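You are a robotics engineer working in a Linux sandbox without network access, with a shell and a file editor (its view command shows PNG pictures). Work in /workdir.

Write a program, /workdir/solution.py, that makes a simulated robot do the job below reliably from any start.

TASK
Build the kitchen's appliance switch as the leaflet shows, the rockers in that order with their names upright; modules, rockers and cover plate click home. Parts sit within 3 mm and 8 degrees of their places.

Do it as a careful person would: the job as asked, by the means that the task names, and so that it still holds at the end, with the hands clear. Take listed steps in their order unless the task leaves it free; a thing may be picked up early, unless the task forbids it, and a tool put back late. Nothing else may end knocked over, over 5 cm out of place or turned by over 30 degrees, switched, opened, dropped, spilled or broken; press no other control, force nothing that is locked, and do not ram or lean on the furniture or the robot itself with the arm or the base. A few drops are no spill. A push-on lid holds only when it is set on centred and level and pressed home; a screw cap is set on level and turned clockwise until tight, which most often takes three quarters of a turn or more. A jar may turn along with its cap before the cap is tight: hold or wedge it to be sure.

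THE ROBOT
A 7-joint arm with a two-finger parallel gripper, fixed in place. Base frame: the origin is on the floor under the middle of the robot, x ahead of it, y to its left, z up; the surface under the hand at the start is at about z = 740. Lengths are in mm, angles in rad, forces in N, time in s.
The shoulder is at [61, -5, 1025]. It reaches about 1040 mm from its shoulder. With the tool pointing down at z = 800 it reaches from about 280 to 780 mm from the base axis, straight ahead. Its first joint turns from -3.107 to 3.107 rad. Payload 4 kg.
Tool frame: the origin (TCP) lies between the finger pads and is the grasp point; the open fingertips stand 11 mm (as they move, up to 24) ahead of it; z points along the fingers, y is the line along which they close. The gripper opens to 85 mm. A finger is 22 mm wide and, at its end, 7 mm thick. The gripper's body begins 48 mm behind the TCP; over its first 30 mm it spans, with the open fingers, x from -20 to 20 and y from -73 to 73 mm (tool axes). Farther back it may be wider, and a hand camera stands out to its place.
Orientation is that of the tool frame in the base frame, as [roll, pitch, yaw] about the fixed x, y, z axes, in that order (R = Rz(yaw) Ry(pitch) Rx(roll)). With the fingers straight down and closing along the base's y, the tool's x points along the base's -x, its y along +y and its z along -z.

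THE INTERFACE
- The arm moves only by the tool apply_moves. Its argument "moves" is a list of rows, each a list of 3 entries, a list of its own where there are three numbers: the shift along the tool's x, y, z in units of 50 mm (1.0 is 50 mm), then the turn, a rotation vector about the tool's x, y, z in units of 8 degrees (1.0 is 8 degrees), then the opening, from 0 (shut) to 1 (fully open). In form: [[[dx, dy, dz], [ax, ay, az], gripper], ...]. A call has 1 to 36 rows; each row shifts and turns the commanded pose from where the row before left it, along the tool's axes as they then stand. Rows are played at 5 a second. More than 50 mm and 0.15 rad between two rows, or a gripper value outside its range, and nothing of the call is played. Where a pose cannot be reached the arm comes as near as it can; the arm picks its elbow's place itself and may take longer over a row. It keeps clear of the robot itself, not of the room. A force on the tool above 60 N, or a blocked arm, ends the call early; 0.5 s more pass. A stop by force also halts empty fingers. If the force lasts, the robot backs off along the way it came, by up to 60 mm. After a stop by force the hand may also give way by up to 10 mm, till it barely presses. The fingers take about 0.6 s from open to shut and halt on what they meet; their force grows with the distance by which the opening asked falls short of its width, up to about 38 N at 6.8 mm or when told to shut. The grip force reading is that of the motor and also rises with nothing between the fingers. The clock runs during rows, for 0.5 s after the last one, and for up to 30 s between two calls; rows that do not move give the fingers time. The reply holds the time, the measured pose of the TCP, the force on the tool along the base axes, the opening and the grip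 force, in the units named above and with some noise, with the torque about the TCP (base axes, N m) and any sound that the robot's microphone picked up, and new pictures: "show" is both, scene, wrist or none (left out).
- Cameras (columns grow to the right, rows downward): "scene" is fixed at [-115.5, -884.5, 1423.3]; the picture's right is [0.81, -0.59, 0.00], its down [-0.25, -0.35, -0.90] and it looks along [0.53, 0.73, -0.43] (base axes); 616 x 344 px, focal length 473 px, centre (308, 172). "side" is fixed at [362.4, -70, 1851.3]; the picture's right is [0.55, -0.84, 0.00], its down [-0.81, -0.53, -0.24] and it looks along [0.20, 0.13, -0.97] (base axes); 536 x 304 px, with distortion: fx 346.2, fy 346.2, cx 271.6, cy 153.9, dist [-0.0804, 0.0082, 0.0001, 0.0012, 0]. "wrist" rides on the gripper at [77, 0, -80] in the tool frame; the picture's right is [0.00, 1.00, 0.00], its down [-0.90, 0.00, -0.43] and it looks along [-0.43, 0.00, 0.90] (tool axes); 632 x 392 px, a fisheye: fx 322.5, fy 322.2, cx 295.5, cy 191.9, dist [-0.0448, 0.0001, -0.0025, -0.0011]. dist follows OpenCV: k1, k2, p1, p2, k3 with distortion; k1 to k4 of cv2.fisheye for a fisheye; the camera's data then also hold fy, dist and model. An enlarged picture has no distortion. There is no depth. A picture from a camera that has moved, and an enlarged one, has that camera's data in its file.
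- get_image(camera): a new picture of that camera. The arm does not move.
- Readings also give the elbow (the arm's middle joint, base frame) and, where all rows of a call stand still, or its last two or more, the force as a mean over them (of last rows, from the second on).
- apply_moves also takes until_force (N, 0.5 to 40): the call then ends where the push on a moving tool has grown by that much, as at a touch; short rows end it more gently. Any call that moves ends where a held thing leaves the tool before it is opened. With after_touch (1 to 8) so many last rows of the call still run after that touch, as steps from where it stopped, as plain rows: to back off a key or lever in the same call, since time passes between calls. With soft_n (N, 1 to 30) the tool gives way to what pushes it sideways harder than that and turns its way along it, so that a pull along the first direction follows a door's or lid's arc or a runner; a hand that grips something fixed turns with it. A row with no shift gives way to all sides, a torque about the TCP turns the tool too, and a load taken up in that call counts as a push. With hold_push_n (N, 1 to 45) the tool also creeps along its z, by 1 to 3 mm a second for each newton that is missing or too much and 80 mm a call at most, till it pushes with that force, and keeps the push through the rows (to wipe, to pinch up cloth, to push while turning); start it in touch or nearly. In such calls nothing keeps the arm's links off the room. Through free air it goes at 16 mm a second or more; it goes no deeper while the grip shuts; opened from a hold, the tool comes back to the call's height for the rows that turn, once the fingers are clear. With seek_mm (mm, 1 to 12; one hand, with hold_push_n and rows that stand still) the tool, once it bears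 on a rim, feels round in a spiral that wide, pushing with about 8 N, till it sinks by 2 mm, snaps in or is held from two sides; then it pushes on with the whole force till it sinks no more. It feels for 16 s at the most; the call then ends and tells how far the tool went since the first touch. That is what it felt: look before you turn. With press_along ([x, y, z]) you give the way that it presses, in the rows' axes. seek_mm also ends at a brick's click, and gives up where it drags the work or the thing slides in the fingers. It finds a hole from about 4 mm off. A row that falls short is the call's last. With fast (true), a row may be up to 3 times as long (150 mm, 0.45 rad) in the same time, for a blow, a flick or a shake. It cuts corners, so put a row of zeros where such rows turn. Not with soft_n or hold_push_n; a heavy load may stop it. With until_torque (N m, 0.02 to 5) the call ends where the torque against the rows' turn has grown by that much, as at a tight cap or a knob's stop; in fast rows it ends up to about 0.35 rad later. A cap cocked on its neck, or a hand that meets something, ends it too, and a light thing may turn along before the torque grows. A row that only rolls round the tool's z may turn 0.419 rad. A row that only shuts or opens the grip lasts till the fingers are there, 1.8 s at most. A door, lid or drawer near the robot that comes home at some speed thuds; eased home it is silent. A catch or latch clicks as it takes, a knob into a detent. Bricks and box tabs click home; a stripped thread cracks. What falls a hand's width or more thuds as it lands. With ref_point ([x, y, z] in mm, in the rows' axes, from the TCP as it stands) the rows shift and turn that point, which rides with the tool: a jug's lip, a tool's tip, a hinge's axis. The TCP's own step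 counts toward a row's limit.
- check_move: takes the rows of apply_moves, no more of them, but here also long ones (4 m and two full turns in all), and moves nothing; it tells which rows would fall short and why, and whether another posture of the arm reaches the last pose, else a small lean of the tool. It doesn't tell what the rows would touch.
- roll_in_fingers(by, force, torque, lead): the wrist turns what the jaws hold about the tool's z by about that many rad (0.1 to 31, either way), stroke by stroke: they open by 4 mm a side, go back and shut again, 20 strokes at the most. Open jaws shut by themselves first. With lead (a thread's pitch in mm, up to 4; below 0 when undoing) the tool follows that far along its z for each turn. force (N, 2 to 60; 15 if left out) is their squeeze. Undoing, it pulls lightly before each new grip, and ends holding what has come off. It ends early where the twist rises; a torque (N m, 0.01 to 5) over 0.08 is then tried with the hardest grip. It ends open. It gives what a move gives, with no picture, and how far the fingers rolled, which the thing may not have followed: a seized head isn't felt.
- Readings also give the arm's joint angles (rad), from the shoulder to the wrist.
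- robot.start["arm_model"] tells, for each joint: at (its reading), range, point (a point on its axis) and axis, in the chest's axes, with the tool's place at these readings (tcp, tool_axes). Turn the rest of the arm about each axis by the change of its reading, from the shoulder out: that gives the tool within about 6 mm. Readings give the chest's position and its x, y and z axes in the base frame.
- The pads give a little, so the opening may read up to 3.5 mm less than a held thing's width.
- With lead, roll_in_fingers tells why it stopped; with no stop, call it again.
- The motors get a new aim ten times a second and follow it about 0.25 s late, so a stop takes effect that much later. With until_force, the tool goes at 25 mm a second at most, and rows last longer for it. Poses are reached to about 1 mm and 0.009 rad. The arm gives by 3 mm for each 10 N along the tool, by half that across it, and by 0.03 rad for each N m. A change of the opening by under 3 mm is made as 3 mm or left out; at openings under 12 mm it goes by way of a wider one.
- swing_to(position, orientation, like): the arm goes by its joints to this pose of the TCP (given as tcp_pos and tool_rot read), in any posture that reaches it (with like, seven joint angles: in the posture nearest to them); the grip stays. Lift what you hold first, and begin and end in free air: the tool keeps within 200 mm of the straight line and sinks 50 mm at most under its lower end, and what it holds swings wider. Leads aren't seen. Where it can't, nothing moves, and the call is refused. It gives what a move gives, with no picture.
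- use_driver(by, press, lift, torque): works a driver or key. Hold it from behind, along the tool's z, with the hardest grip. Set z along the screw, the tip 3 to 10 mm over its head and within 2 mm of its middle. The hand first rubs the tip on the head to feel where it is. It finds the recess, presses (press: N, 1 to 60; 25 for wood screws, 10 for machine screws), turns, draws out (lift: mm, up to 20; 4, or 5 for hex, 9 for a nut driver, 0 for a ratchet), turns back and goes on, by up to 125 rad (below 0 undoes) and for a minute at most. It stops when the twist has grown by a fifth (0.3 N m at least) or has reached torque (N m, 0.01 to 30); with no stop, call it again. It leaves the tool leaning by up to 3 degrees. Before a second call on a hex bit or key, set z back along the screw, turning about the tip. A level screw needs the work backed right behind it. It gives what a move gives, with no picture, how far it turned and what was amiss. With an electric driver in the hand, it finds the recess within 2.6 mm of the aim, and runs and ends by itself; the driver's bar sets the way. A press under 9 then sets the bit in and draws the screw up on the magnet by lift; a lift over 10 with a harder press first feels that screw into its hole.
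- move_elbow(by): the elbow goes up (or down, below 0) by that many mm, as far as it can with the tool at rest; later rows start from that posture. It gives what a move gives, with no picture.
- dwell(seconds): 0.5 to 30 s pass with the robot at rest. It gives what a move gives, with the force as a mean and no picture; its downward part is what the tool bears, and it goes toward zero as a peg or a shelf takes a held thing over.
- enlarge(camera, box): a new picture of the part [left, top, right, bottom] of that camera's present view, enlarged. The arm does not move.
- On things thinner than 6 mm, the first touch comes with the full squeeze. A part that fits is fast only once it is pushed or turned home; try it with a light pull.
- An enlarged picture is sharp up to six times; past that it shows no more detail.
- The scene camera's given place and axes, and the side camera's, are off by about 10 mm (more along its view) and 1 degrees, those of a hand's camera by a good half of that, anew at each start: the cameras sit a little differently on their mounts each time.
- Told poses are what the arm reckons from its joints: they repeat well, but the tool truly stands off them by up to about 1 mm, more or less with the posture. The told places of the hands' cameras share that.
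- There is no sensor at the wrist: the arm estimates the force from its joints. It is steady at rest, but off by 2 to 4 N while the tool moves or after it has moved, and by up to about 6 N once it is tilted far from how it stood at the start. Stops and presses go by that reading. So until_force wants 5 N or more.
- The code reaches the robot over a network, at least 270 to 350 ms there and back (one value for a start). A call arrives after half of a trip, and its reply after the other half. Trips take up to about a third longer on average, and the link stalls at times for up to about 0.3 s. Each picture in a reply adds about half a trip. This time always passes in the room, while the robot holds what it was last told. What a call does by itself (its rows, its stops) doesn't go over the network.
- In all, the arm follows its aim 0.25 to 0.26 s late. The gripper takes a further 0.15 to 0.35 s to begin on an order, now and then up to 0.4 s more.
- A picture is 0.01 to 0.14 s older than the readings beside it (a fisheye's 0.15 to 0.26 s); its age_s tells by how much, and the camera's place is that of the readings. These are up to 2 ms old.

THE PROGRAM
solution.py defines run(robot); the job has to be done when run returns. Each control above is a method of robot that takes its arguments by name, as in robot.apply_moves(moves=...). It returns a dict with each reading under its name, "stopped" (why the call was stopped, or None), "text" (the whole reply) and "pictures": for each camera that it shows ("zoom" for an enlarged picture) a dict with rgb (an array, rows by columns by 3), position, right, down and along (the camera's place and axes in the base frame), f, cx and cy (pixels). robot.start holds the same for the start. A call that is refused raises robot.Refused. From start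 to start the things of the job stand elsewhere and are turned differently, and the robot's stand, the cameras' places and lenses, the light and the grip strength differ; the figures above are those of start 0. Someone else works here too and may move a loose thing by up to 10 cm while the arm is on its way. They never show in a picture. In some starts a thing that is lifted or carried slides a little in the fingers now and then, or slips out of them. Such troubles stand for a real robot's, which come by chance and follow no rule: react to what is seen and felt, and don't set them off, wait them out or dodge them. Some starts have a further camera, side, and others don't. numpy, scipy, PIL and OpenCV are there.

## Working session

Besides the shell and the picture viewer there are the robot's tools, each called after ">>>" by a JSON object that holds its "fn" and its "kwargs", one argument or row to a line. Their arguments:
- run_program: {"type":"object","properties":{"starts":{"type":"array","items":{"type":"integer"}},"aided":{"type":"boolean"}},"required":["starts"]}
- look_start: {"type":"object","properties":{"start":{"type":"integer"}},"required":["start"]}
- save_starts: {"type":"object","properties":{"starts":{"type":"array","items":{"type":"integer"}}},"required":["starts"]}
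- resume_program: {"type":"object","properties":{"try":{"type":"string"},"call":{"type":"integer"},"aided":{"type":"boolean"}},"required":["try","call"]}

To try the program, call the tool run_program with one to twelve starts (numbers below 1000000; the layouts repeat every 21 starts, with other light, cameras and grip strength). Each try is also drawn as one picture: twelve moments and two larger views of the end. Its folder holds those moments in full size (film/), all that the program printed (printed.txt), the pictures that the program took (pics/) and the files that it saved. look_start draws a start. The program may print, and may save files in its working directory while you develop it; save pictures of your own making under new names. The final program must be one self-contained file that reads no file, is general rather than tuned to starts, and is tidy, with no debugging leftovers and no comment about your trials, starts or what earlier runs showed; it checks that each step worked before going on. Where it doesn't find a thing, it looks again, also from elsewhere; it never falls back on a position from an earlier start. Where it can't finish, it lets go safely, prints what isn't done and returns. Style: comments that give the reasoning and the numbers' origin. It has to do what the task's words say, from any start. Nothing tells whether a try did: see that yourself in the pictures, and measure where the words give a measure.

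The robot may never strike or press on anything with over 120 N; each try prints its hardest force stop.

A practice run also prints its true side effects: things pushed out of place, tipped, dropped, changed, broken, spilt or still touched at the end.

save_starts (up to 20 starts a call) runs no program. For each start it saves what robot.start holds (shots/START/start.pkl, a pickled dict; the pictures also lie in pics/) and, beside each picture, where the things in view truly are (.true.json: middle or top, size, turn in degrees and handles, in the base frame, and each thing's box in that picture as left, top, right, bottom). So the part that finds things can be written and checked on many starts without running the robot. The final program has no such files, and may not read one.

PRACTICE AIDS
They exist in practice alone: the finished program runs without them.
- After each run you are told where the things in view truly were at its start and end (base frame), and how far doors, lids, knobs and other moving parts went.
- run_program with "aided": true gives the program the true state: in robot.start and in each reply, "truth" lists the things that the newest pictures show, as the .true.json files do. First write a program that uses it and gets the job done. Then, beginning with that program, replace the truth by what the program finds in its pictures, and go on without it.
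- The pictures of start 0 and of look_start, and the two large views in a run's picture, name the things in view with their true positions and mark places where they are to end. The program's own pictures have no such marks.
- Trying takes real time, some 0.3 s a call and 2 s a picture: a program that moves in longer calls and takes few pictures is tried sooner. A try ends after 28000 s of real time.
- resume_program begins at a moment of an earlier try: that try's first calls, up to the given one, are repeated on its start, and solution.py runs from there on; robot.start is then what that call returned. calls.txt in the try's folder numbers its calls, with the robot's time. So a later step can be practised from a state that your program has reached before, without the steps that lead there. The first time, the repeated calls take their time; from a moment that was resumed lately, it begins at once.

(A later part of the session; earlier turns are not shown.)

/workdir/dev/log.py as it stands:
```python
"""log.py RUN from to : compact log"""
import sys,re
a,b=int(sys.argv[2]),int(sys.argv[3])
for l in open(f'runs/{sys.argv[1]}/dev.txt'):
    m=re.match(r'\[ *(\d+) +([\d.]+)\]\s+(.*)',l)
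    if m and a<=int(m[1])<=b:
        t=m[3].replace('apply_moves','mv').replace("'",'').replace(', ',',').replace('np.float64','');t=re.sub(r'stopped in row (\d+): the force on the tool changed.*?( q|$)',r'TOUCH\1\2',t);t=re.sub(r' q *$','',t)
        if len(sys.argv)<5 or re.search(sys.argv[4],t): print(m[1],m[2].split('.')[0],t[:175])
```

>>> {"fn": "run_program", "kwargs": {
  "starts": [221,222,223,224,225,226,227,228,229,230,231,232]
}}

```text
start 221: the program ran to its end; ended at 947 s after 511 calls; force stops 0; side effects: none; picture: runs/030_start221/film.png
truly, at the start (base frame, mm): grid frame middle [484.0, 512.0, 744.0], turned -104.0 degrees; switch module middle [524.0, 349.0, 752.0], turned -48.0 degrees; switch module middle [472.0, 115.0, 752.0], turned 79.0 degrees; switch module middle [539.0, 188.0, 752.0], turned 1.0 degrees; switch module middle [700.0, 453.0, 752.0], turned 128.0 degrees; switch module middle [751.0, 560.0, 752.0], turned 159.0 degrees; red hob rocker middle [701.0, -89.0, 746.0], turned 88.0 degrees; orange oven rocker middle [415.0, -30.0, 746.0], turned 118.0 degrees; blue fridge rocker middle [790.0, -257.0, 746.0], turned -155.0 degrees; green washer rocker middle [534.0, 71.0, 746.0], turned -20.0 degrees; yellow hood rocker middle [639.0, -83.0, 746.0], turned 171.0 degrees; steel cover plate middle [585.0, -266.0, 750.0], turned 9.0 degrees
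truly, at the end (base frame, mm): grid frame middle [651.0, 130.0, 796.0], turned -90.0 degrees; switch module middle [651.0, 130.0, 794.0], turned -90.0 degrees; switch module middle [651.0, 180.0, 794.0], turned 90.0 degrees; switch module middle [651.0, 155.0, 794.0], turned -90.0 degrees; switch module middle [651.0, 105.0, 794.0], turned 90.0 degrees; switch module middle [651.0, 80.0, 794.0], turned 90.0 degrees; red hob rocker middle [651.0, 180.0, 815.0], turned -91.0 degrees; orange oven rocker middle [651.0, 155.0, 815.0], turned -90.0 degrees; blue fridge rocker middle [651.0, 130.0, 815.0], turned -90.0 degrees; green washer rocker middle [651.0, 105.0, 815.0], turned -90.0 degrees; yellow hood rocker middle [651.0, 80.0, 815.0], turned -90.0 degrees; steel cover plate middle [650.0, 130.0, 802.0], turned 90.0 degrees; appliance switch leaflet middle [899.0, 73.0, 873.0], turned -89.0 degrees
[479 886s] Trying again: the arm did not get there (stopped in row 9: the held thing left the tool; the commanded pose is now the measured one).
[511 946s] The switch is built.
calls 511 t 946.2 cpu 106

start 222: the program ran to its end; ended at 932 s after 511 calls; force stops 0; side effects: none; picture: runs/030_start222/film.png
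truly, at the start (base frame, mm): grid frame middle [512.0, 320.0, 744.0], turned -49.0 degrees; switch module middle [633.0, 546.0, 752.0], turned -43.0 degrees; switch module middle [807.0, 568.0, 752.0], turned -110.0 degrees; switch module middle [478.0, 536.0, 752.0], turned 126.0 degrees; switch module middle [769.0, 134.0, 752.0], turned -65.0 degrees; switch module middle [724.0, 321.0, 752.0], turned -3.0 degrees; red hob rocker middle [540.0, 84.0, 746.0], turned -41.0 degrees; orange oven rocker middle [664.0, 311.0, 746.0], turned 65.0 degrees; blue fridge rocker middle [786.0, 1.0, 746.0], turned -59.0 degrees; green washer rocker middle [610.0, -141.0, 746.0], turned -176.0 degrees; yellow hood rocker middle [650.0, -84.0, 746.0], turned 92.0 degrees; steel cover plate middle [801.0, -166.0, 750.0], turned 150.0 degrees
truly, at the end (base frame, mm): grid frame middle [650.0, 130.0, 796.0], turned -90.0 degrees; switch module middle [650.0, 130.0, 794.0], turned -90.0 degrees; switch module middle [650.0, 80.0, 794.0], turned -90.0 degrees; switch module middle [650.0, 105.0, 794.0], turned 90.0 degrees; switch module middle [650.0, 180.0, 794.0], turned -90.0 degrees; switch module middle [650.0, 155.0, 794.0], turned -90.0 degrees; red hob rocker middle [650.0, 180.0, 815.0], turned -90.0 degrees; orange oven rocker middle [650.0, 155.0, 815.0], turned -90.0 degrees; blue fridge rocker middle [650.0, 130.0, 815.0], turned -90.0 degrees; green washer rocker middle [650.0, 105.0, 815.0], turned -90.0 degrees; yellow hood rocker middle [650.0, 80.0, 815.0], turned -90.0 degrees; steel cover plate middle [650.0, 130.0, 802.0], turned 90.0 degrees; appliance switch leaflet middle [942.0, 145.0, 873.0], turned -90.0 degrees
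[83 172s] Trying again: the arm did not get there (stopped in row 1: the held thing left the tool; the commanded pose is now the measured one).
[473 865s] Trying again: the fingers met something over the cover.
[480 871s] Trying again: the cover is no longer where it was.
[511 931s] The switch is built.
calls 511 t 931.1 cpu 112

start 223: the program ran to its end; ended at 902 s after 513 calls; force stops 0; side effects: none; picture: runs/030_start223/film.png
truly, at the start (base frame, mm): grid frame middle [651.0, -349.0, 744.0], turned 35.0 degrees; switch module middle [518.0, 86.0, 752.0], turned 95.0 degrees; switch module middle [577.0, -58.0, 752.0], turned 8.0 degrees; switch module middle [429.0, -212.0, 752.0], turned -22.0 degrees; switch module middle [834.0, -2.0, 752.0], turned -11.0 degrees; switch module middle [505.0, -81.0, 752.0], turned 35.0 degrees; red hob rocker middle [539.0, 385.0, 746.0], turned -116.0 degrees; orange oven rocker middle [569.0, 229.0, 746.0], turned 10.0 degrees; blue fridge rocker middle [668.0, 338.0, 746.0], turned -30.0 degrees; green washer rocker middle [556.0, 461.0, 746.0], turned 25.0 degrees; yellow hood rocker middle [726.0, 404.0, 746.0], turned 153.0 degrees; steel cover plate middle [823.0, 228.0, 750.0], turned 89.0 degrees
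truly, at the end (base frame, mm): grid frame middle [650.0, 120.0, 796.0], turned 90.0 degrees; switch module middle [650.0, 70.0, 794.0], turned 90.0 degrees; switch module middle [650.0, 120.0, 794.0], turned 90.0 degrees; switch module middle [650.0, 145.0, 794.0], turned -90.0 degrees; switch module middle [650.0, 95.0, 794.0], turned 90.0 degrees; switch module middle [650.0, 170.0, 794.0], turned 90.0 degrees; red hob rocker middle [650.0, 70.0, 815.0], turned 90.0 degrees; orange oven rocker middle [650.0, 95.0, 815.0], turned 90.0 degrees; blue fridge rocker middle [650.0, 120.0, 815.0], turned 90.0 degrees; green washer rocker middle [650.0, 145.0, 815.0], turned 90.0 degrees; yellow hood rocker middle [650.0, 170.0, 815.0], turned 89.0 degrees; steel cover plate middle [650.0, 120.0, 802.0], turned 90.0 degrees; appliance switch leaflet middle [359.0, 116.0, 873.0], turned 89.0 degrees
[513 902s] The switch is built.
calls 513 t 901.7 cpu 102

start 224: the program ran to its end; ended at 992 s after 548 calls; force stops 0; side effects: none; picture: runs/030_start224/film.png
truly, at the start (base frame, mm): grid frame middle [709.0, -179.0, 744.0], turned 83.0 degrees; switch module middle [837.0, -120.0, 752.0], turned 102.0 degrees; switch module middle [531.0, -207.0, 752.0], turned -174.0 degrees; switch module middle [501.0, -121.0, 752.0], turned 100.0 degrees; switch module middle [452.0, -305.0, 752.0], turned 141.0 degrees; switch module middle [540.0, -369.0, 752.0], turned -41.0 degrees; red hob rocker middle [736.0, 66.0, 746.0], turned -38.0 degrees; orange oven rocker middle [634.0, 349.0, 746.0], turned 75.0 degrees; blue fridge rocker middle [372.0, 413.0, 746.0], turned 35.0 degrees; green washer rocker middle [452.0, 207.0, 746.0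], turned -43.0 degrees; yellow hood rocker middle [510.0, 118.0, 746.0], turned 31.0 degrees; steel cover plate middle [590.0, 243.0, 750.0], turned -166.0 degrees; appliance switch leaflet middle [308.0, 48.0, 873.0], turned 88.0 degrees
truly, at the end (base frame, mm): grid frame middle [600.0, 70.0, 796.0], turned 90.0 degrees; switch module middle [600.0, 70.0, 794.0], turned 90.0 degrees; switch module middle [600.0, 45.0, 794.0], turned 90.0 degrees; switch module middle [600.0, 20.0, 794.0], turned 90.0 degrees; switch module middle [600.0, 95.0, 794.0], turned 90.0 degrees; switch module middle [600.0, 120.0, 794.0], turned 90.0 degrees; red hob rocker middle [600.0, 20.0, 815.0], turned 90.0 degrees; orange oven rocker middle [600.0, 45.0, 815.0], turned 90.0 degrees; blue fridge rocker middle [600.0, 70.0, 815.0], turned 90.0 degrees; green washer rocker middle [600.0, 95.0, 815.0], turned 90.0 degrees; yellow hood rocker middle [600.0, 120.0, 815.0], turned 91.0 degrees; steel cover plate middle [600.0, 70.0, 802.0], turned 90.0 degrees; appliance switch leaflet middle [308.0, 48.0, 873.0], turned 88.0 degrees
[130 254s] Trying again: the arm did not get there (stopped in row 4: the held thing left the tool; the commanded pose is now the measured one).
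[189 366s] Trying again: the arm did not get there (stopped in row 6: the held thing left the tool; the commanded pose is now the measured one).
[246 471s] Trying again: the arm did not get there (stopped in row 4: the held thing left the tool; the commanded pose is now the measured one).
[420 773s] Trying again: the fingers did not close on the blue rocker.
[481 876s] Trying again: the arm did not get there (stopped in row 8: the held thing left the tool; the commanded pose is now the measured one).
[548 992s] The switch is built.
calls 548 t 991.8 cpu 133

start 225: the program ran to its end; ended at 905 s after 477 calls; force stops 0; side effects: none; picture: runs/030_start225/film.png
truly, at the start (base frame, mm): grid frame middle [533.0, 517.0, 744.0], turned -13.0 degrees; switch module middle [804.0, 390.0, 752.0], turned -27.0 degrees; switch module middle [679.0, 620.0, 752.0], turned 169.0 degrees; switch module middle [490.0, 419.0, 752.0], turned 121.0 degrees; switch module middle [686.0, 428.0, 752.0], turned -76.0 degrees; switch module middle [429.0, 239.0, 752.0], turned 27.0 degrees; red hob rocker middle [704.0, 149.0, 746.0], turned 48.0 degrees; orange oven rocker middle [604.0, -212.0, 746.0], turned 55.0 degrees; blue fridge rocker middle [462.0, -1.0, 746.0], turned -42.0 degrees; green washer rocker middle [552.0, -135.0, 746.0], turned 89.0 degrees; yellow hood rocker middle [664.0, -125.0, 746.0], turned 160.0 degrees; steel cover plate middle [424.0, 122.0, 750.0], turned -31.0 degrees
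truly, at the end (base frame, mm): grid frame middle [600.0, 180.0, 796.0], turned -90.0 degrees; switch module middle [600.0, 155.0, 794.0], turned -90.0 degrees; switch module middle [600.0, 130.0, 794.0], turned 90.0 degrees; switch module middle [600.0, 205.0, 794.0], turned 90.0 degrees; switch module middle [601.0, 230.0, 794.0], turned -90.0 degrees; switch module middle [600.0, 180.0, 794.0], turned -90.0 degrees; red hob rocker middle [601.0, 230.0, 815.0], turned -90.0 degrees; orange oven rocker middle [600.0, 205.0, 815.0], turned -90.0 degrees; blue fridge rocker middle [600.0, 180.0, 815.0], turned -90.0 degrees; green washer rocker middle [600.0, 155.0, 815.0], turned -90.0 degrees; yellow hood rocker middle [600.0, 130.0, 815.0], turned -90.0 degrees; steel cover plate middle [600.0, 180.0, 802.0], turned -90.0 degrees; appliance switch leaflet middle [868.0, 102.0, 873.0], turned -91.0 degrees
[477 904s] The switch is built.
calls 477 t 903.9 cpu 86

start 226: the program ran to its end; ended at 895 s after 478 calls; force stops 0; side effects: none; picture: runs/030_start226/film.png
truly, at the start (base frame, mm): grid frame middle [719.0, -185.0, 744.0], turned -85.0 degrees; switch module middle [553.0, -497.0, 752.0], turned -110.0 degrees; switch module middle [491.0, -380.0, 752.0], turned 0.0 degrees; switch module middle [479.0, -94.0, 752.0], turned 180.0 degrees; switch module middle [724.0, -340.0, 752.0], turned -8.0 degrees; switch module middle [551.0, -215.0, 752.0], turned 94.0 degrees; red hob rocker middle [502.0, 113.0, 746.0], turned 76.0 degrees; orange oven rocker middle [466.0, -21.0, 746.0], turned -53.0 degrees; blue fridge rocker middle [608.0, 168.0, 746.0], turned -3.0 degrees; green washer rocker middle [516.0, 363.0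, 746.0], turned 71.0 degrees; yellow hood rocker middle [572.0, 118.0, 746.0], turned 98.0 degrees; steel cover plate middle [733.0, 103.0, 750.0], turned -22.0 degrees; appliance switch leaflet middle [322.0, -18.0, 873.0], turned 89.0 degrees
truly, at the end (base frame, mm): grid frame middle [600.0, -30.0, 796.0], turned -90.0 degrees; switch module middle [600.0, 20.0, 794.0], turned -90.0 degrees; switch module middle [600.0, -5.0, 794.0], turned 90.0 degrees; switch module middle [600.0, -55.0, 794.0], turned -90.0 degrees; switch module middle [600.0, -30.0, 794.0], turned 90.0 degrees; switch module middle [601.0, -80.0, 794.0], turned 90.0 degrees; red hob rocker middle [601.0, -80.0, 815.0], turned 91.0 degrees; orange oven rocker middle [600.0, -55.0, 815.0], turned 91.0 degrees; blue fridge rocker middle [600.0, -30.0, 815.0], turned 90.0 degrees; green washer rocker middle [600.0, -5.0, 815.0], turned 90.0 degrees; yellow hood rocker middle [600.0, 20.0, 815.0], turned 92.0 degrees; steel cover plate middle [600.0, -30.0, 802.0], turned -90.0 degrees; appliance switch leaflet middle [322.0, -18.0, 873.0], turned 89.0 degrees
[237 462s] Trying again: the arm did not get there (out of reach).
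[478 894s] The switch is built.
calls 478 t 894.4 cpu 101

start 227: the program ran to its end; ended at 890 s after 492 calls; force stops 0; side effects: none; picture: runs/030_start227/film.png
truly, at the start (base frame, mm): grid frame middle [685.0, -277.0, 744.0], turned 106.0 degrees; switch module middle [801.0, -75.0, 752.0], turned 120.0 degrees; switch module middle [561.0, -328.0, 752.0], turned -137.0 degrees; switch module middle [384.0, -201.0, 752.0], turned -124.0 degrees; switch module middle [415.0, -320.0, 752.0], turned 112.0 degrees; switch module middle [532.0, -134.0, 752.0], turned -72.0 degrees; red hob rocker middle [736.0, 94.0, 746.0], turned -156.0 degrees; orange oven rocker middle [638.0, 479.0, 746.0], turned 55.0 degrees; blue fridge rocker middle [562.0, 241.0, 746.0], turned 16.0 degrees; green washer rocker middle [464.0, 341.0, 746.0], turned 134.0 degrees; yellow hood rocker middle [477.0, 134.0, 746.0], turned -49.0 degrees; steel cover plate middle [805.0, 230.0, 750.0], turned 75.0 degrees; appliance switch leaflet middle [304.0, 73.0, 873.0], turned 90.0 degrees
truly, at the end (base frame, mm): grid frame middle [600.0, 70.0, 796.0], turned 90.0 degrees; switch module middle [600.0, 45.0, 794.0], turned 90.0 degrees; switch module middle [600.0, 95.0, 794.0], turned -90.0 degrees; switch module middle [600.0, 70.0, 794.0], turned -90.0 degrees; switch module middle [600.0, 120.0, 794.0], turned -90.0 degrees; switch module middle [600.0, 20.0, 794.0], turned -90.0 degrees; red hob rocker middle [600.0, 20.0, 815.0], turned 90.0 degrees; orange oven rocker middle [600.0, 45.0, 815.0], turned 90.0 degrees; blue fridge rocker middle [600.0, 70.0, 815.0], turned 90.0 degrees; green washer rocker middle [600.0, 95.0, 815.0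], turned 90.0 degrees; yellow hood rocker middle [600.0, 120.0, 815.0], turned 91.0 degrees; steel cover plate middle [600.0, 70.0, 802.0], turned 90.0 degrees; appliance switch leaflet middle [304.0, 73.0, 873.0], turned 90.0 degrees
[492 890s] The switch is built.
calls 492 t 889.5 cpu 98

start 228: the program ran to its end; ended at 1026 s after 569 calls; force stops 0; side effects: none; picture: runs/030_start228/film.png
truly, at the start (base frame, mm): grid frame middle [615.0, -95.0, 744.0], turned -91.0 degrees; switch module middle [697.0, -14.0, 752.0], turned -176.0 degrees; switch module middle [722.0, 115.0, 752.0], turned -51.0 degrees; switch module middle [522.0, -82.0, 752.0], turned -68.0 degrees; switch module middle [456.0, -246.0, 752.0], turned 167.0 degrees; switch module middle [519.0, 86.0, 752.0], turned 168.0 degrees; red hob rocker middle [416.0, 385.0, 746.0], turned 7.0 degrees; orange oven rocker middle [587.0, 555.0, 746.0], turned -127.0 degrees; blue fridge rocker middle [792.0, 362.0, 746.0], turned 163.0 degrees; green washer rocker middle [738.0, 271.0, 746.0], turned -77.0 degrees; yellow hood rocker middle [730.0, 430.0, 746.0], turned 32.0 degrees; steel cover plate middle [500.0, 486.0, 750.0], turned 97.0 degrees; appliance switch leaflet middle [347.0, 120.0, 873.0], turned 85.0 degrees
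truly, at the end (base frame, mm): grid frame middle [600.0, 170.0, 796.0], turned -90.0 degrees; switch module middle [600.0, 120.0, 794.0], turned -90.0 degrees; switch module middle [600.0, 195.0, 794.0], turned -90.0 degrees; switch module middle [600.0, 170.0, 794.0], turned -90.0 degrees; switch module middle [600.0, 220.0, 794.0], turned -90.0 degrees; switch module middle [600.0, 145.0, 794.0], turned -90.0 degrees; red hob rocker middle [600.0, 120.0, 815.0], turned 90.0 degrees; orange oven rocker middle [600.0, 145.0, 815.0], turned 89.0 degrees; blue fridge rocker middle [600.0, 170.0, 815.0], turned 90.0 degrees; green washer rocker middle [600.0, 195.0, 815.0], turned 90.0 degrees; yellow hood rocker middle [600.0, 220.0, 815.0], turned 91.0 degrees; steel cover plate middle [600.0, 170.0, 802.0], turned 90.0 degrees; appliance switch leaflet middle [347.0, 120.0, 873.0], turned 85.0 degrees
[430 786s] Trying again: the arm did not get there (stopped in row 6: the held thing left the tool; the commanded pose is now the measured one).
[441 802s] Trying again: the arm did not get there (stopped in row 1: the held thing left the tool; the commanded pose is now the measured one).
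[569 1026s] The switch is built.
calls 569 t 1025.5 cpu 110

start 229: the program ran to its end; ended at 995 s after 554 calls; force stops 0; side effects: none; picture: runs/030_start229/film.png
truly, at the start (base frame, mm): grid frame middle [496.0, 348.0, 744.0], turned -87.0 degrees; switch module middle [476.0, 511.0, 752.0], turned -170.0 degrees; switch module middle [531.0, 199.0, 752.0], turned 55.0 degrees; switch module middle [605.0, 318.0, 752.0], turned 64.0 degrees; switch module middle [725.0, 137.0, 752.0], turned -135.0 degrees; switch module middle [708.0, 216.0, 752.0], turned 45.0 degrees; red hob rocker middle [678.0, -48.0, 746.0], turned 171.0 degrees; orange oven rocker middle [560.0, -204.0, 746.0], turned -93.0 degrees; blue fridge rocker middle [476.0, -111.0, 746.0], turned -137.0 degrees; green washer rocker middle [653.0, -273.0, 746.0], turned -43.0 degrees; yellow hood rocker middle [709.0, 6.0, 746.0], turned -138.0 degrees; steel cover plate middle [458.0, 69.0, 750.0], turned -50.0 degrees
truly, at the end (base frame, mm): grid frame middle [600.0, 80.0, 796.0], turned -90.0 degrees; switch module middle [600.0, 30.0, 794.0], turned 90.0 degrees; switch module middle [600.0, 80.0, 794.0], turned 90.0 degrees; switch module middle [600.0, 105.0, 794.0], turned 90.0 degrees; switch module middle [600.0, 55.0, 794.0], turned -90.0 degrees; switch module middle [600.0, 130.0, 794.0], turned 90.0 degrees; red hob rocker middle [600.0, 130.0, 815.0], turned -90.0 degrees; orange oven rocker middle [600.0, 105.0, 815.0], turned -90.0 degrees; blue fridge rocker middle [600.0, 80.0, 815.0], turned -90.0 degrees; green washer rocker middle [600.0, 55.0, 815.0], turned -90.0 degrees; yellow hood rocker middle [600.0, 30.0, 815.0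], turned -89.0 degrees; steel cover plate middle [600.0, 80.0, 802.0], turned -90.0 degrees; appliance switch leaflet middle [896.0, 70.0, 873.0], turned -90.0 degrees
[180 335s] Trying again: the module is no longer where it was.
[554 995s] The switch is built.
calls 554 t 994.8 cpu 104

start 230: the program ran to its end; ended at 1582 s after 598 calls; force stops 0; side effects: none; picture: runs/030_start230/film.png
truly, at the start (base frame, mm): grid frame middle [451.0, 547.0, 744.0], turned 136.0 degrees; switch module middle [713.0, 319.0, 752.0], turned 157.0 degrees; switch module middle [450.0, 240.0, 752.0], turned 147.0 degrees; switch module middle [740.0, 219.0, 752.0], turned 39.0 degrees; switch module middle [488.0, 388.0, 752.0], turned 76.0 degrees; switch module middle [649.0, 395.0, 752.0], turned 48.0 degrees; red hob rocker middle [659.0, -237.0, 746.0], turned -31.0 degrees; orange oven rocker middle [573.0, 14.0, 746.0], turned -160.0 degrees; blue fridge rocker middle [758.0, -195.0, 746.0], turned -95.0 degrees; green washer rocker middle [725.0, -2.0, 746.0], turned -123.0 degrees; yellow hood rocker middle [509.0, 23.0, 746.0], turned 122.0 degrees; steel cover plate middle [519.0, -82.0, 750.0], turned 161.0 degrees
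truly, at the end (base frame, mm): grid frame middle [482.0, 161.0, 758.0], turned 98.0 degrees; switch module middle [478.0, 185.0, 760.0], turned 98.0 degrees; switch module middle [599.0, 194.0, 774.0], turned 90.0 degrees; switch module middle [475.0, 210.0, 760.0], turned 98.0 degrees; switch module middle [599.0, 226.0, 764.0], turned 90.0 degrees; switch module middle [598.0, 152.0, 764.0], turned 92.0 degrees; red hob rocker middle [659.0, -237.0, 746.0], turned -31.0 degrees; orange oven rocker middle [573.0, 14.0, 746.0], turned -160.0 degrees; blue fridge rocker middle [758.0, -195.0, 746.0], turned -95.0 degrees; green washer rocker middle [725.0, -2.0, 746.0], turned -123.0 degrees; yellow hood rocker middle [509.0, 23.0, 746.0], turned 122.0 degrees; steel cover plate middle [519.0, -82.0, 750.0], turned 161.0 degrees; appliance switch leaflet middle [890.0, 168.0, 873.0], turned -90.0 degrees
[244 445s] Trying again: the arm did not get there (stopped in row 15: the held thing left the tool; the commanded pose is now the measured one).
[291 550s] Trying again: the module did not click home.
[298 563s] Trying again: the module is no longer where it was.
[380 800s] Trying again: the module did not click home.
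[398 864s] Trying again: the module is no longer where it was.
[462 1039s] Trying again: the module did not click home.
[477 1093s] Trying again: the module is no longer where it was.
[512 1243s] Trying again: no module can be found.
[525 1290s] Trying again: no module can be found.
[563 1452s] Trying again: no module can be found.
[580 1517s] Trying again: no module can be found.
[593 1569s] Trying again: no module can be found.
[597 1572s] Giving up: the module could not be mounted.
[598 1582s] Not done: modules, rockers, cover.
calls 598 t 1582.2 cpu 748

start 231: the program ran to its end; ended at 946 s after 519 calls; force stops 0; side effects: none; picture: runs/030_start231/film.png
truly, at the start (base frame, mm): grid frame middle [480.0, 233.0, 744.0], turned -173.0 degrees; switch module middle [573.0, 418.0, 752.0], turned -108.0 degrees; switch module middle [878.0, 377.0, 752.0], turned -47.0 degrees; switch module middle [653.0, 314.0, 752.0], turned -33.0 degrees; switch module middle [748.0, 222.0, 752.0], turned -82.0 degrees; switch module middle [714.0, 569.0, 752.0], turned -51.0 degrees; red hob rocker middle [598.0, -104.0, 746.0], turned 101.0 degrees; orange oven rocker middle [555.0, 52.0, 746.0], turned 160.0 degrees; blue fridge rocker middle [681.0, -341.0, 746.0], turned -13.0 degrees; green washer rocker middle [480.0, 13.0, 746.0], turned 112.0 degrees; yellow hood rocker middle [795.0, 103.0, 746.0], turned -156.0 degrees; steel cover plate middle [623.0, -169.0, 750.0], turned 2.0 degrees
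truly, at the end (base frame, mm): grid frame middle [650.0, 80.0, 796.0], turned 90.0 degrees; switch module middle [650.0, 80.0, 794.0], turned -90.0 degrees; switch module middle [650.0, 55.0, 794.0], turned -90.0 degrees; switch module middle [650.0, 105.0, 794.0], turned -90.0 degrees; switch module middle [650.0, 130.0, 794.0], turned -90.0 degrees; switch module middle [650.0, 30.0, 794.0], turned -90.0 degrees; red hob rocker middle [650.0, 130.0, 815.0], turned -90.0 degrees; orange oven rocker middle [650.0, 105.0, 815.0], turned -90.0 degrees; blue fridge rocker middle [650.0, 80.0, 815.0], turned -91.0 degrees; green washer rocker middle [650.0, 55.0, 815.0], turned -90.0 degrees; yellow hood rocker middle [650.0, 30.0, 815.0], turned -90.0 degrees; steel cover plate middle [650.0, 80.0, 802.0], turned 90.0 degrees; appliance switch leaflet middle [942.0, 89.0, 873.0], turned -89.0 degrees
[83 172s] Trying again: the fingers did not close on the module.
[519 945s] The switch is built.
calls 519 t 945.2 cpu 94

start 232: the program ran to its end; ended at 985 s after 560 calls; force stops 0; side effects: none; picture: runs/030_start232/film.png
truly, at the start (base frame, mm): grid frame middle [819.0, -1.0, 744.0], turned -94.0 degrees; switch module middle [460.0, 76.0, 752.0], turned 40.0 degrees; switch module middle [544.0, -92.0, 752.0], turned -123.0 degrees; switch module middle [486.0, 318.0, 752.0], turned 81.0 degrees; switch module middle [558.0, -11.0, 752.0], turned -29.0 degrees; switch module middle [481.0, 158.0, 752.0], turned 36.0 degrees; red hob rocker middle [523.0, 419.0, 746.0], turned -10.0 degrees; orange oven rocker middle [468.0, 528.0, 746.0], turned -34.0 degrees; blue fridge rocker middle [742.0, 286.0, 746.0], turned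 -155.0 degrees; green washer rocker middle [285.0, 548.0, 746.0], turned -25.0 degrees; yellow hood rocker middle [475.0, 599.0, 746.0], turned 86.0 degrees; steel cover plate middle [697.0, 525.0, 750.0], turned -80.0 degrees; appliance switch leaflet middle [308.0, 251.0, 873.0], turned 91.0 degrees
truly, at the end (base frame, mm): grid frame middle [600.0, 270.0, 796.0], turned -90.0 degrees; switch module middle [600.0, 245.0, 794.0], turned 90.0 degrees; switch module middle [600.0, 320.0, 794.0], turned -90.0 degrees; switch module middle [600.0, 220.0, 794.0], turned 90.0 degrees; switch module middle [600.0, 270.0, 794.0], turned -90.0 degrees; switch module middle [600.0, 295.0, 794.0], turned 90.0 degrees; red hob rocker middle [600.0, 220.0, 815.0], turned 90.0 degrees; orange oven rocker middle [600.0, 245.0, 815.0], turned 90.0 degrees; blue fridge rocker middle [600.0, 270.0, 815.0], turned 90.0 degrees; green washer rocker middle [600.0, 295.0, 815.0], turned 90.0 degrees; yellow hood rocker middle [600.0, 320.0, 815.0], turned 91.0 degrees; steel cover plate middle [600.0, 270.0, 802.0], turned -90.0 degrees; appliance switch leaflet middle [308.0, 251.0, 873.0], turned 91.0 degrees
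[560 984s] The switch is built.
calls 560 t 984.4 cpu 107
```

```bash
cd /workdir; python dev/log.py 030_start230 225 300 | cut -c1-230
```

```text
225 408 mv 1  tcp [443.8,183.0,765.7] F [2.1,0.0,0.1] gap 42.0 50.4  
226 409 mv 2  tcp [443.2,183.0,790.1] F [1.0,0.8,-1.5] gap 42.0 50.0  
226 409 > park []
227 409 track module True moved [-0.48,0.14,0.07] [0.1,-1.0,-0.0] 0.85 0.41
228 417 mv 26  tcp [428.1,243.6,802.8] F [1.8,-1.8,-3.8] gap 42.0 50.8   q [1.56,0.84,0.73,2.18,0.94,0.22,0.83]
229 419 move_elbow 0 {by: 200} tcp [428.5,244.2,803.2] F [2.1,-0.1,-4.4] gap 42.0 50.7  
230 419 track module True moved [0.52,0.23,-0.16] [-0.2,-2.5,0.3] 0.75 0.41
231 421 mv 1  tcp [428.7,244.2,791.7] F [1.8,-0.9,-3.6] gap 42.0 50.0  
232 423 mv 5 {until_force: 6} tcp [428.6,244.6,779.9] F [3.0,-0.5,-2.3] gap 42.0 50.6  TOUCH5
233 425 mv 1  tcp [428.6,244.5,779.8] F [3.1,-0.8,-2.6] gap 56.8 0.0  
234 426 mv 3  tcp [428.1,244.5,840.3] F [3.4,-0.8,-3.4] gap 56.8 0.0  
235 426 track module True moved [-0.35,0.25,0.28] [-0.1,0.0,0.5] 0.8 0.53
235 426 > take [module]
236 429 mv 6  tcp [439.7,240.1,850.7] F [0.8,-0.4,-1.1] gap 56.8 0.0  
237 431 move_elbow 0 {by: 200} tcp [439.5,240.1,850.8] F [-0.1,-1.5,-0.6] gap 56.8 0.1  
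238 431 scan 11 -> 11 0.24
239 431 track module True moved [0.94,0.25,-0.74] [0.0,0.5,0.2] 0.82 0.61
240 434 mv 2  tcp [440.9,239.7,834.6] F [0.3,0.2,-0.9] gap 56.8 0.1  
241 437 mv 10 {until_force: 8} tcp [440.8,240.5,789.9] F [0.8,0.7,-1.3] gap 56.8 0.1   q [0.4,0.7,-0.24,1.81,0.24,0.66,2.02]
242 439 mv 1  tcp [440.9,240.5,790.3] F [0.6,1.4,-1.2] gap 42.0 50.6  
243 440 mv 2  tcp [440.5,240.1,815.2] F [0.6,-0.4,-2.2] gap 42.0 50.6  
243 440 > set_in []
244 444 mv 15  tcp [600.4,180.3,877.1] F [-0.6,0.3,-2.0] gap 27.2 2.3  stopped in row 15: the held thing left the tool; the commanded pose is now the measured one q [0.36,0.76,0.08,1.
244 444 PRINT Trying again: the arm did not get there (stopped in row 15: the held thing left the tool; the commanded pose is now the measured one).
244 444 > recover []
245 446 mv 2  tcp [600.4,180.3,907.2] F [0.0,-0.5,-2.0] gap 0.0 40.9  
246 446 scan 10 -> 10 0.24
247 449 mv 11  tcp [551.3,163.0,1046.9] F [1.2,-0.9,-2.5] gap 84.8 0.0   q [0.61,0.22,0.36,1.71,-0.14,0.79,0.13]
248 449 scan 10 -> 10 0.24
250 449 tilted module [822.0,-25.0,780.0] None 0.55 7.09
251 449 tilted module [825.0,101.0,780.0] None 0.48 7.04
252 449 tilted module [604.0,188.0,780.0] [605.3,179.5,824.5,40.2,-1.1,89.6] 0.69 7.07
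252 449 fallen 1
253 477 mv 13  tcp [605.4,165.5,888.4] F [0.1,-0.1,-1.7] gap 84.8 0.1   q [0.29,0.75,-0.01,1.27,0.0,1.12,1.6]
254 477 track module True moved [0.36,-6.65,-6.35] [-1.6,0.0,-0.7] 0.73 0.77
254 477 relocation module (cost,(1.19),w,24.0,lean,22) 3.19
254 477 > take [module]
255 485 mv 13  tcp [614.9,177.9,893.9] F [-2.0,1.3,-0.3] gap 47.9 0.1   q [0.28,1.08,0.27,0.64,-0.4,1.8,0.13]
256 485 scan 11 -> 11 0.23
257 485 track module True moved [-0.12,-1.44,-1.9] [-2.8,0.0,0.2] 0.86 0.39
258 488 mv 2  tcp [614.5,178.0,877.6] F [-2.5,1.1,-0.1] gap 47.9 0.0  
259 490 mv 9 {until_force: 8} tcp [614.5,177.7,832.2] F [-2.0,0.3,-1.2] gap 47.9 0.0   q [0.3,1.08,0.26,0.83,-0.39,1.57,0.19]
260 493 mv 1  tcp [615.3,176.0,835.1] F [0.3,-0.6,1.9] gap 29.6 50.8  
261 494 mv 1  tcp [614.2,177.3,857.8] F [-1.5,-0.3,0.1] gap 24.0 50.7  
261 494 > park []
262 498 mv 17  tcp [440.7,274.5,812.7] F [0.2,0.5,-0.9] gap 24.0 50.8   q [0.29,0.63,-0.22,1.93,-0.34,0.47,1.38]
263 499 mv 1  tcp [440.6,273.1,799.6] F [-0.2,1.2,-0.7] gap 24.0 50.7  
264 501 mv 5 {until_force: 6} tcp [441.4,274.0,791.1] F [-0.3,1.0,-1.5] gap 24.0 50.7  TOUCH5
265 503 mv 1  tcp [440.5,274.4,791.1] F [0.1,1.0,-1.4] gap 47.6 0.1  
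266 504 mv 3  tcp [439.9,273.8,851.3] F [-0.4,0.7,-1.2] gap 47.6 0.1  
267 504 track module True moved [-2.0,4.96,-0.48] [-0.2,-0.0,17.7] 0.82 0.41
267 504 > take [module]
268 509 mv 13  tcp [438.7,274.1,849.1] F [-0.3,0.3,0.0] gap 56.8 0.1   q [0.37,0.64,-0.39,1.72,0.31,0.84,2.21]
269 509 scan 11 -> 11 0.23
270 509 track module True moved [-0.78,-0.58,0.19] [0.2,-0.5,0.2] 0.8 0.49
271 511 mv 2  tcp [439.5,274.7,834.9] F [0.6,0.3,-1.2] gap 56.8 0.0  
272 514 mv 9 {until_force: 8} tcp [439.7,275.4,789.6] F [-0.6,0.8,-0.6] gap 56.8 0.0   q [0.39,0.74,-0.35,1.75,0.36,0.71,2.16]
273 516 mv 1  tcp [439.7,275.0,789.3] F [-0.8,0.6,-0.9] gap 42.0 50.7  
274 517 mv 1  tcp [439.0,274.9,815.4] F [-0.1,1.1,-2.5] gap 42.0 12.7  
274 517 > set_in []
275 522 mv 17  tcp [598.7,180.5,876.2] F [-0.9,0.2,-0.7] gap 42.0 50.4   q [0.33,0.76,0.01,1.29,-0.01,1.1,1.26]
276 522 track module True moved [-1.86,0.57,0.94] [-0.0,-0.3,0.2] 0.73 0.23
277 522 locate [-0.0,-0.3,0.1,-3.1,-1.3,-0.1] 0.43 333 0.17
278 524 mv 1  tcp [598.6,181.3,873.6] F [-0.5,0.2,-1.3] gap 42.0 50.6  
279 526 mv 4 {until_force: 8} tcp [598.5,181.1,856.5] F [0.8,0.7,-0.6] gap 42.0 50.7  
280 529 mv 13 {until_force: 8} tcp [600.2,181.5,820.6] F [-0.4,0.4,-1.9] gap 42.0 50.9   q [0.35,0.83,0.05,1.34,-0.03,0.97,1.27]
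281 531 mv 1  tcp [600.2,181.5,820.4] F [-0.5,0.4,-1.6] gap 56.8 0.1  
282 532 mv 1  tcp [599.8,181.4,843.1] F [-1.0,0.7,-1.8] gap 56.8 0.1  
282 532 > press [module]
283 534 mv 1  tcp [598.3,179.1,847.7] F [0.6,-0.4,-0.7] gap 0.0 40.7  
284 536 mv 7 {until_force: 6} tcp [598.5,179.2,832.6] F [-1.3,-0.3,-0.4] gap 0.0 40.9   q [0.34,0.81,0.04,1.35,-0.03,0.99,1.28]
285 538 mv 8 {hold_push_n: 18} tcp [599.5,179.5,796.8] F [-4.8,-1.6,15.7] gap 0.0 40.6   q [0.34,0.86,0.04,1.37,-0.03,0.9,1.27]
286 541 mv 8 {hold_push_n: 27} tcp [599.5,179.6,796.7] F [-7.6,-2.5,26.6] gap 0.0 41.4   q [0.34,0.86,0.04,1.37,-0.02,0.9,1.26]
287 543 mv 8 {hold_push_n: 36} tcp [599.5,179.7,796.6] F [-11.1,-3.7,36.0] gap 0.0 41.3   q [0.35,0.86,0.04,1.37,-0.02,0.9,1.26]
288 546 mv 8 {hold_push_n: 45} tcp [599.8,179.9,796.5] F [-14.2,-4.5,43.9] gap 0.0 40.8   q [0.35,0.86,0.04,1.37,-0.02,0.9,1.26]
289 547 mv 3  tcp [600.0,180.2,796.5] F [-15.8,-4.8,48.6] gap 0.0 40.9  
290 548 mv 3  tcp [598.1,179.0,835.1] F [0.3,0.4,-1.2] gap 0.0 41.1  
291 550 mv 3  tcp [598.2,179.1,834.7] F [0.1,0.7,-1.1] gap 0.0 41.0  
291 550 PRINT Trying again: the module did not click home.
291 550 > recover []
292 551 mv 3  tcp [598.3,179.4,894.7] F [-0.4,1.0,-1.5] gap 0.0 40.4  
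294 551 recognise [frame,cover] [475.0,155.0] -> None None 0.45 4.86
295 551 recognise [module,rocker] [467.0,204.0,750.0] -> None None 0.77 3.38
295 551 scan 11 -> 11 8.5
295 551 > take [module]
296 563 mv 2  tcp [600.5,180.1,883.9] F [-0.4,0.7,-0.3] gap 55.9 0.0  
297 563 scan 11 -> 11 0.22
298 563 track module False moved [0.0,0.0,0.0] [0.0,0.0,0.0] 0.29 0.83
298 563 PRINT Trying again: the module is no longer where it was.
298 563 > recover []
299 566 mv 3  tcp [599.7,179.5,943.9] F [-0.7,0.0,-1.7] gap 55.9 0.1  
300 566 scan 10 -> 10 0.21
```

View /workdir/runs/030_start230/film.png

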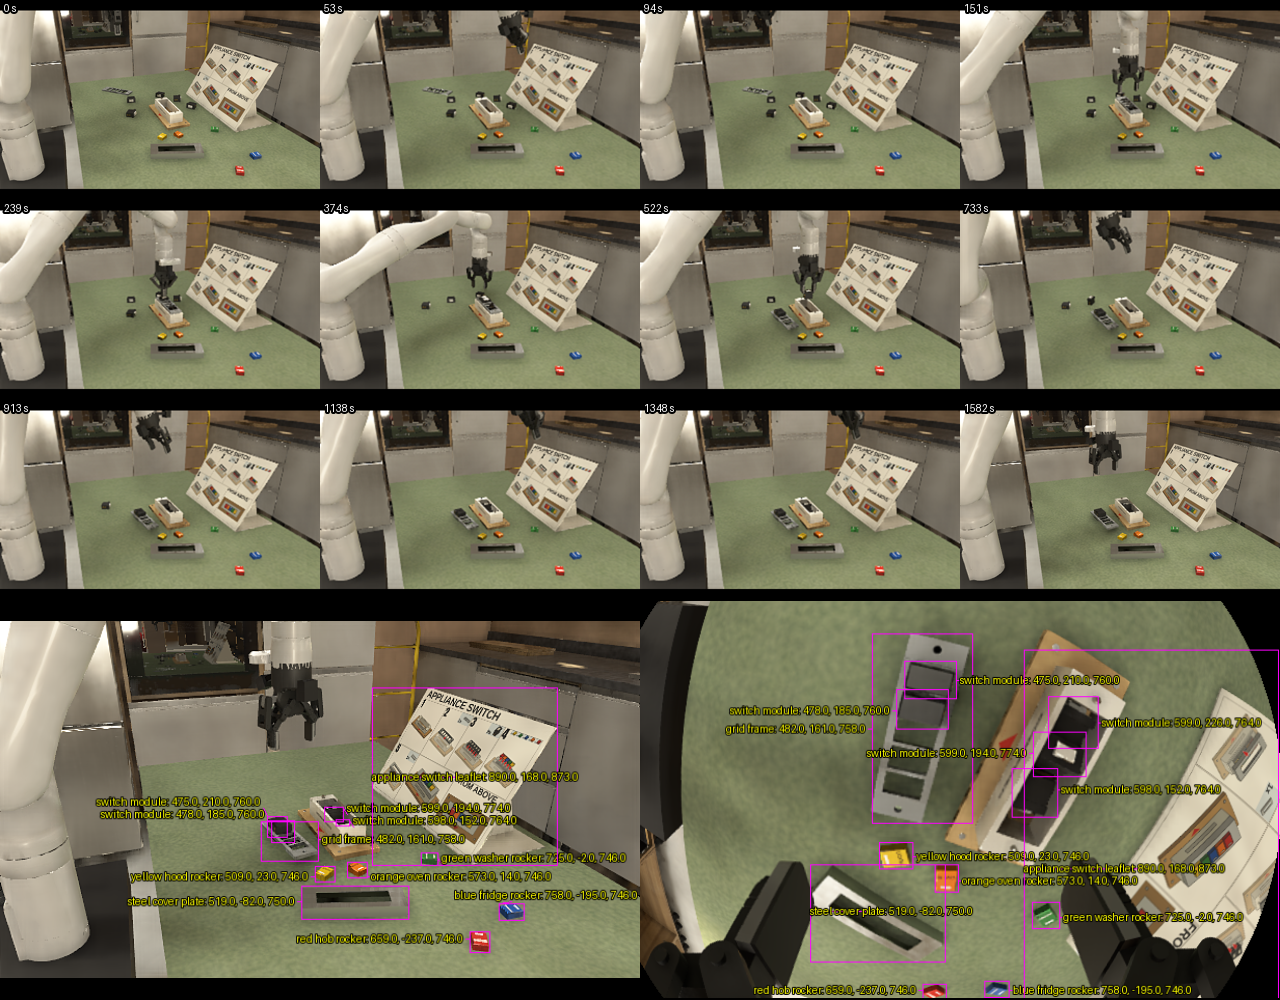

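```bash
cd /workdir; cat dev/show.py; OMP_NUM_THREADS=1 python dev/show.py 030_start230 246 254 256 257 267 269 276 277
```

```text
import sys;sys.path.insert(0,'dev')
from replay import *
run='runs/'+sys.argv[1];F=files(run)
mont([F[int(n)][:-5]+'.png' for n in sys.argv[2:]],'dev/a.png',4,330)
```

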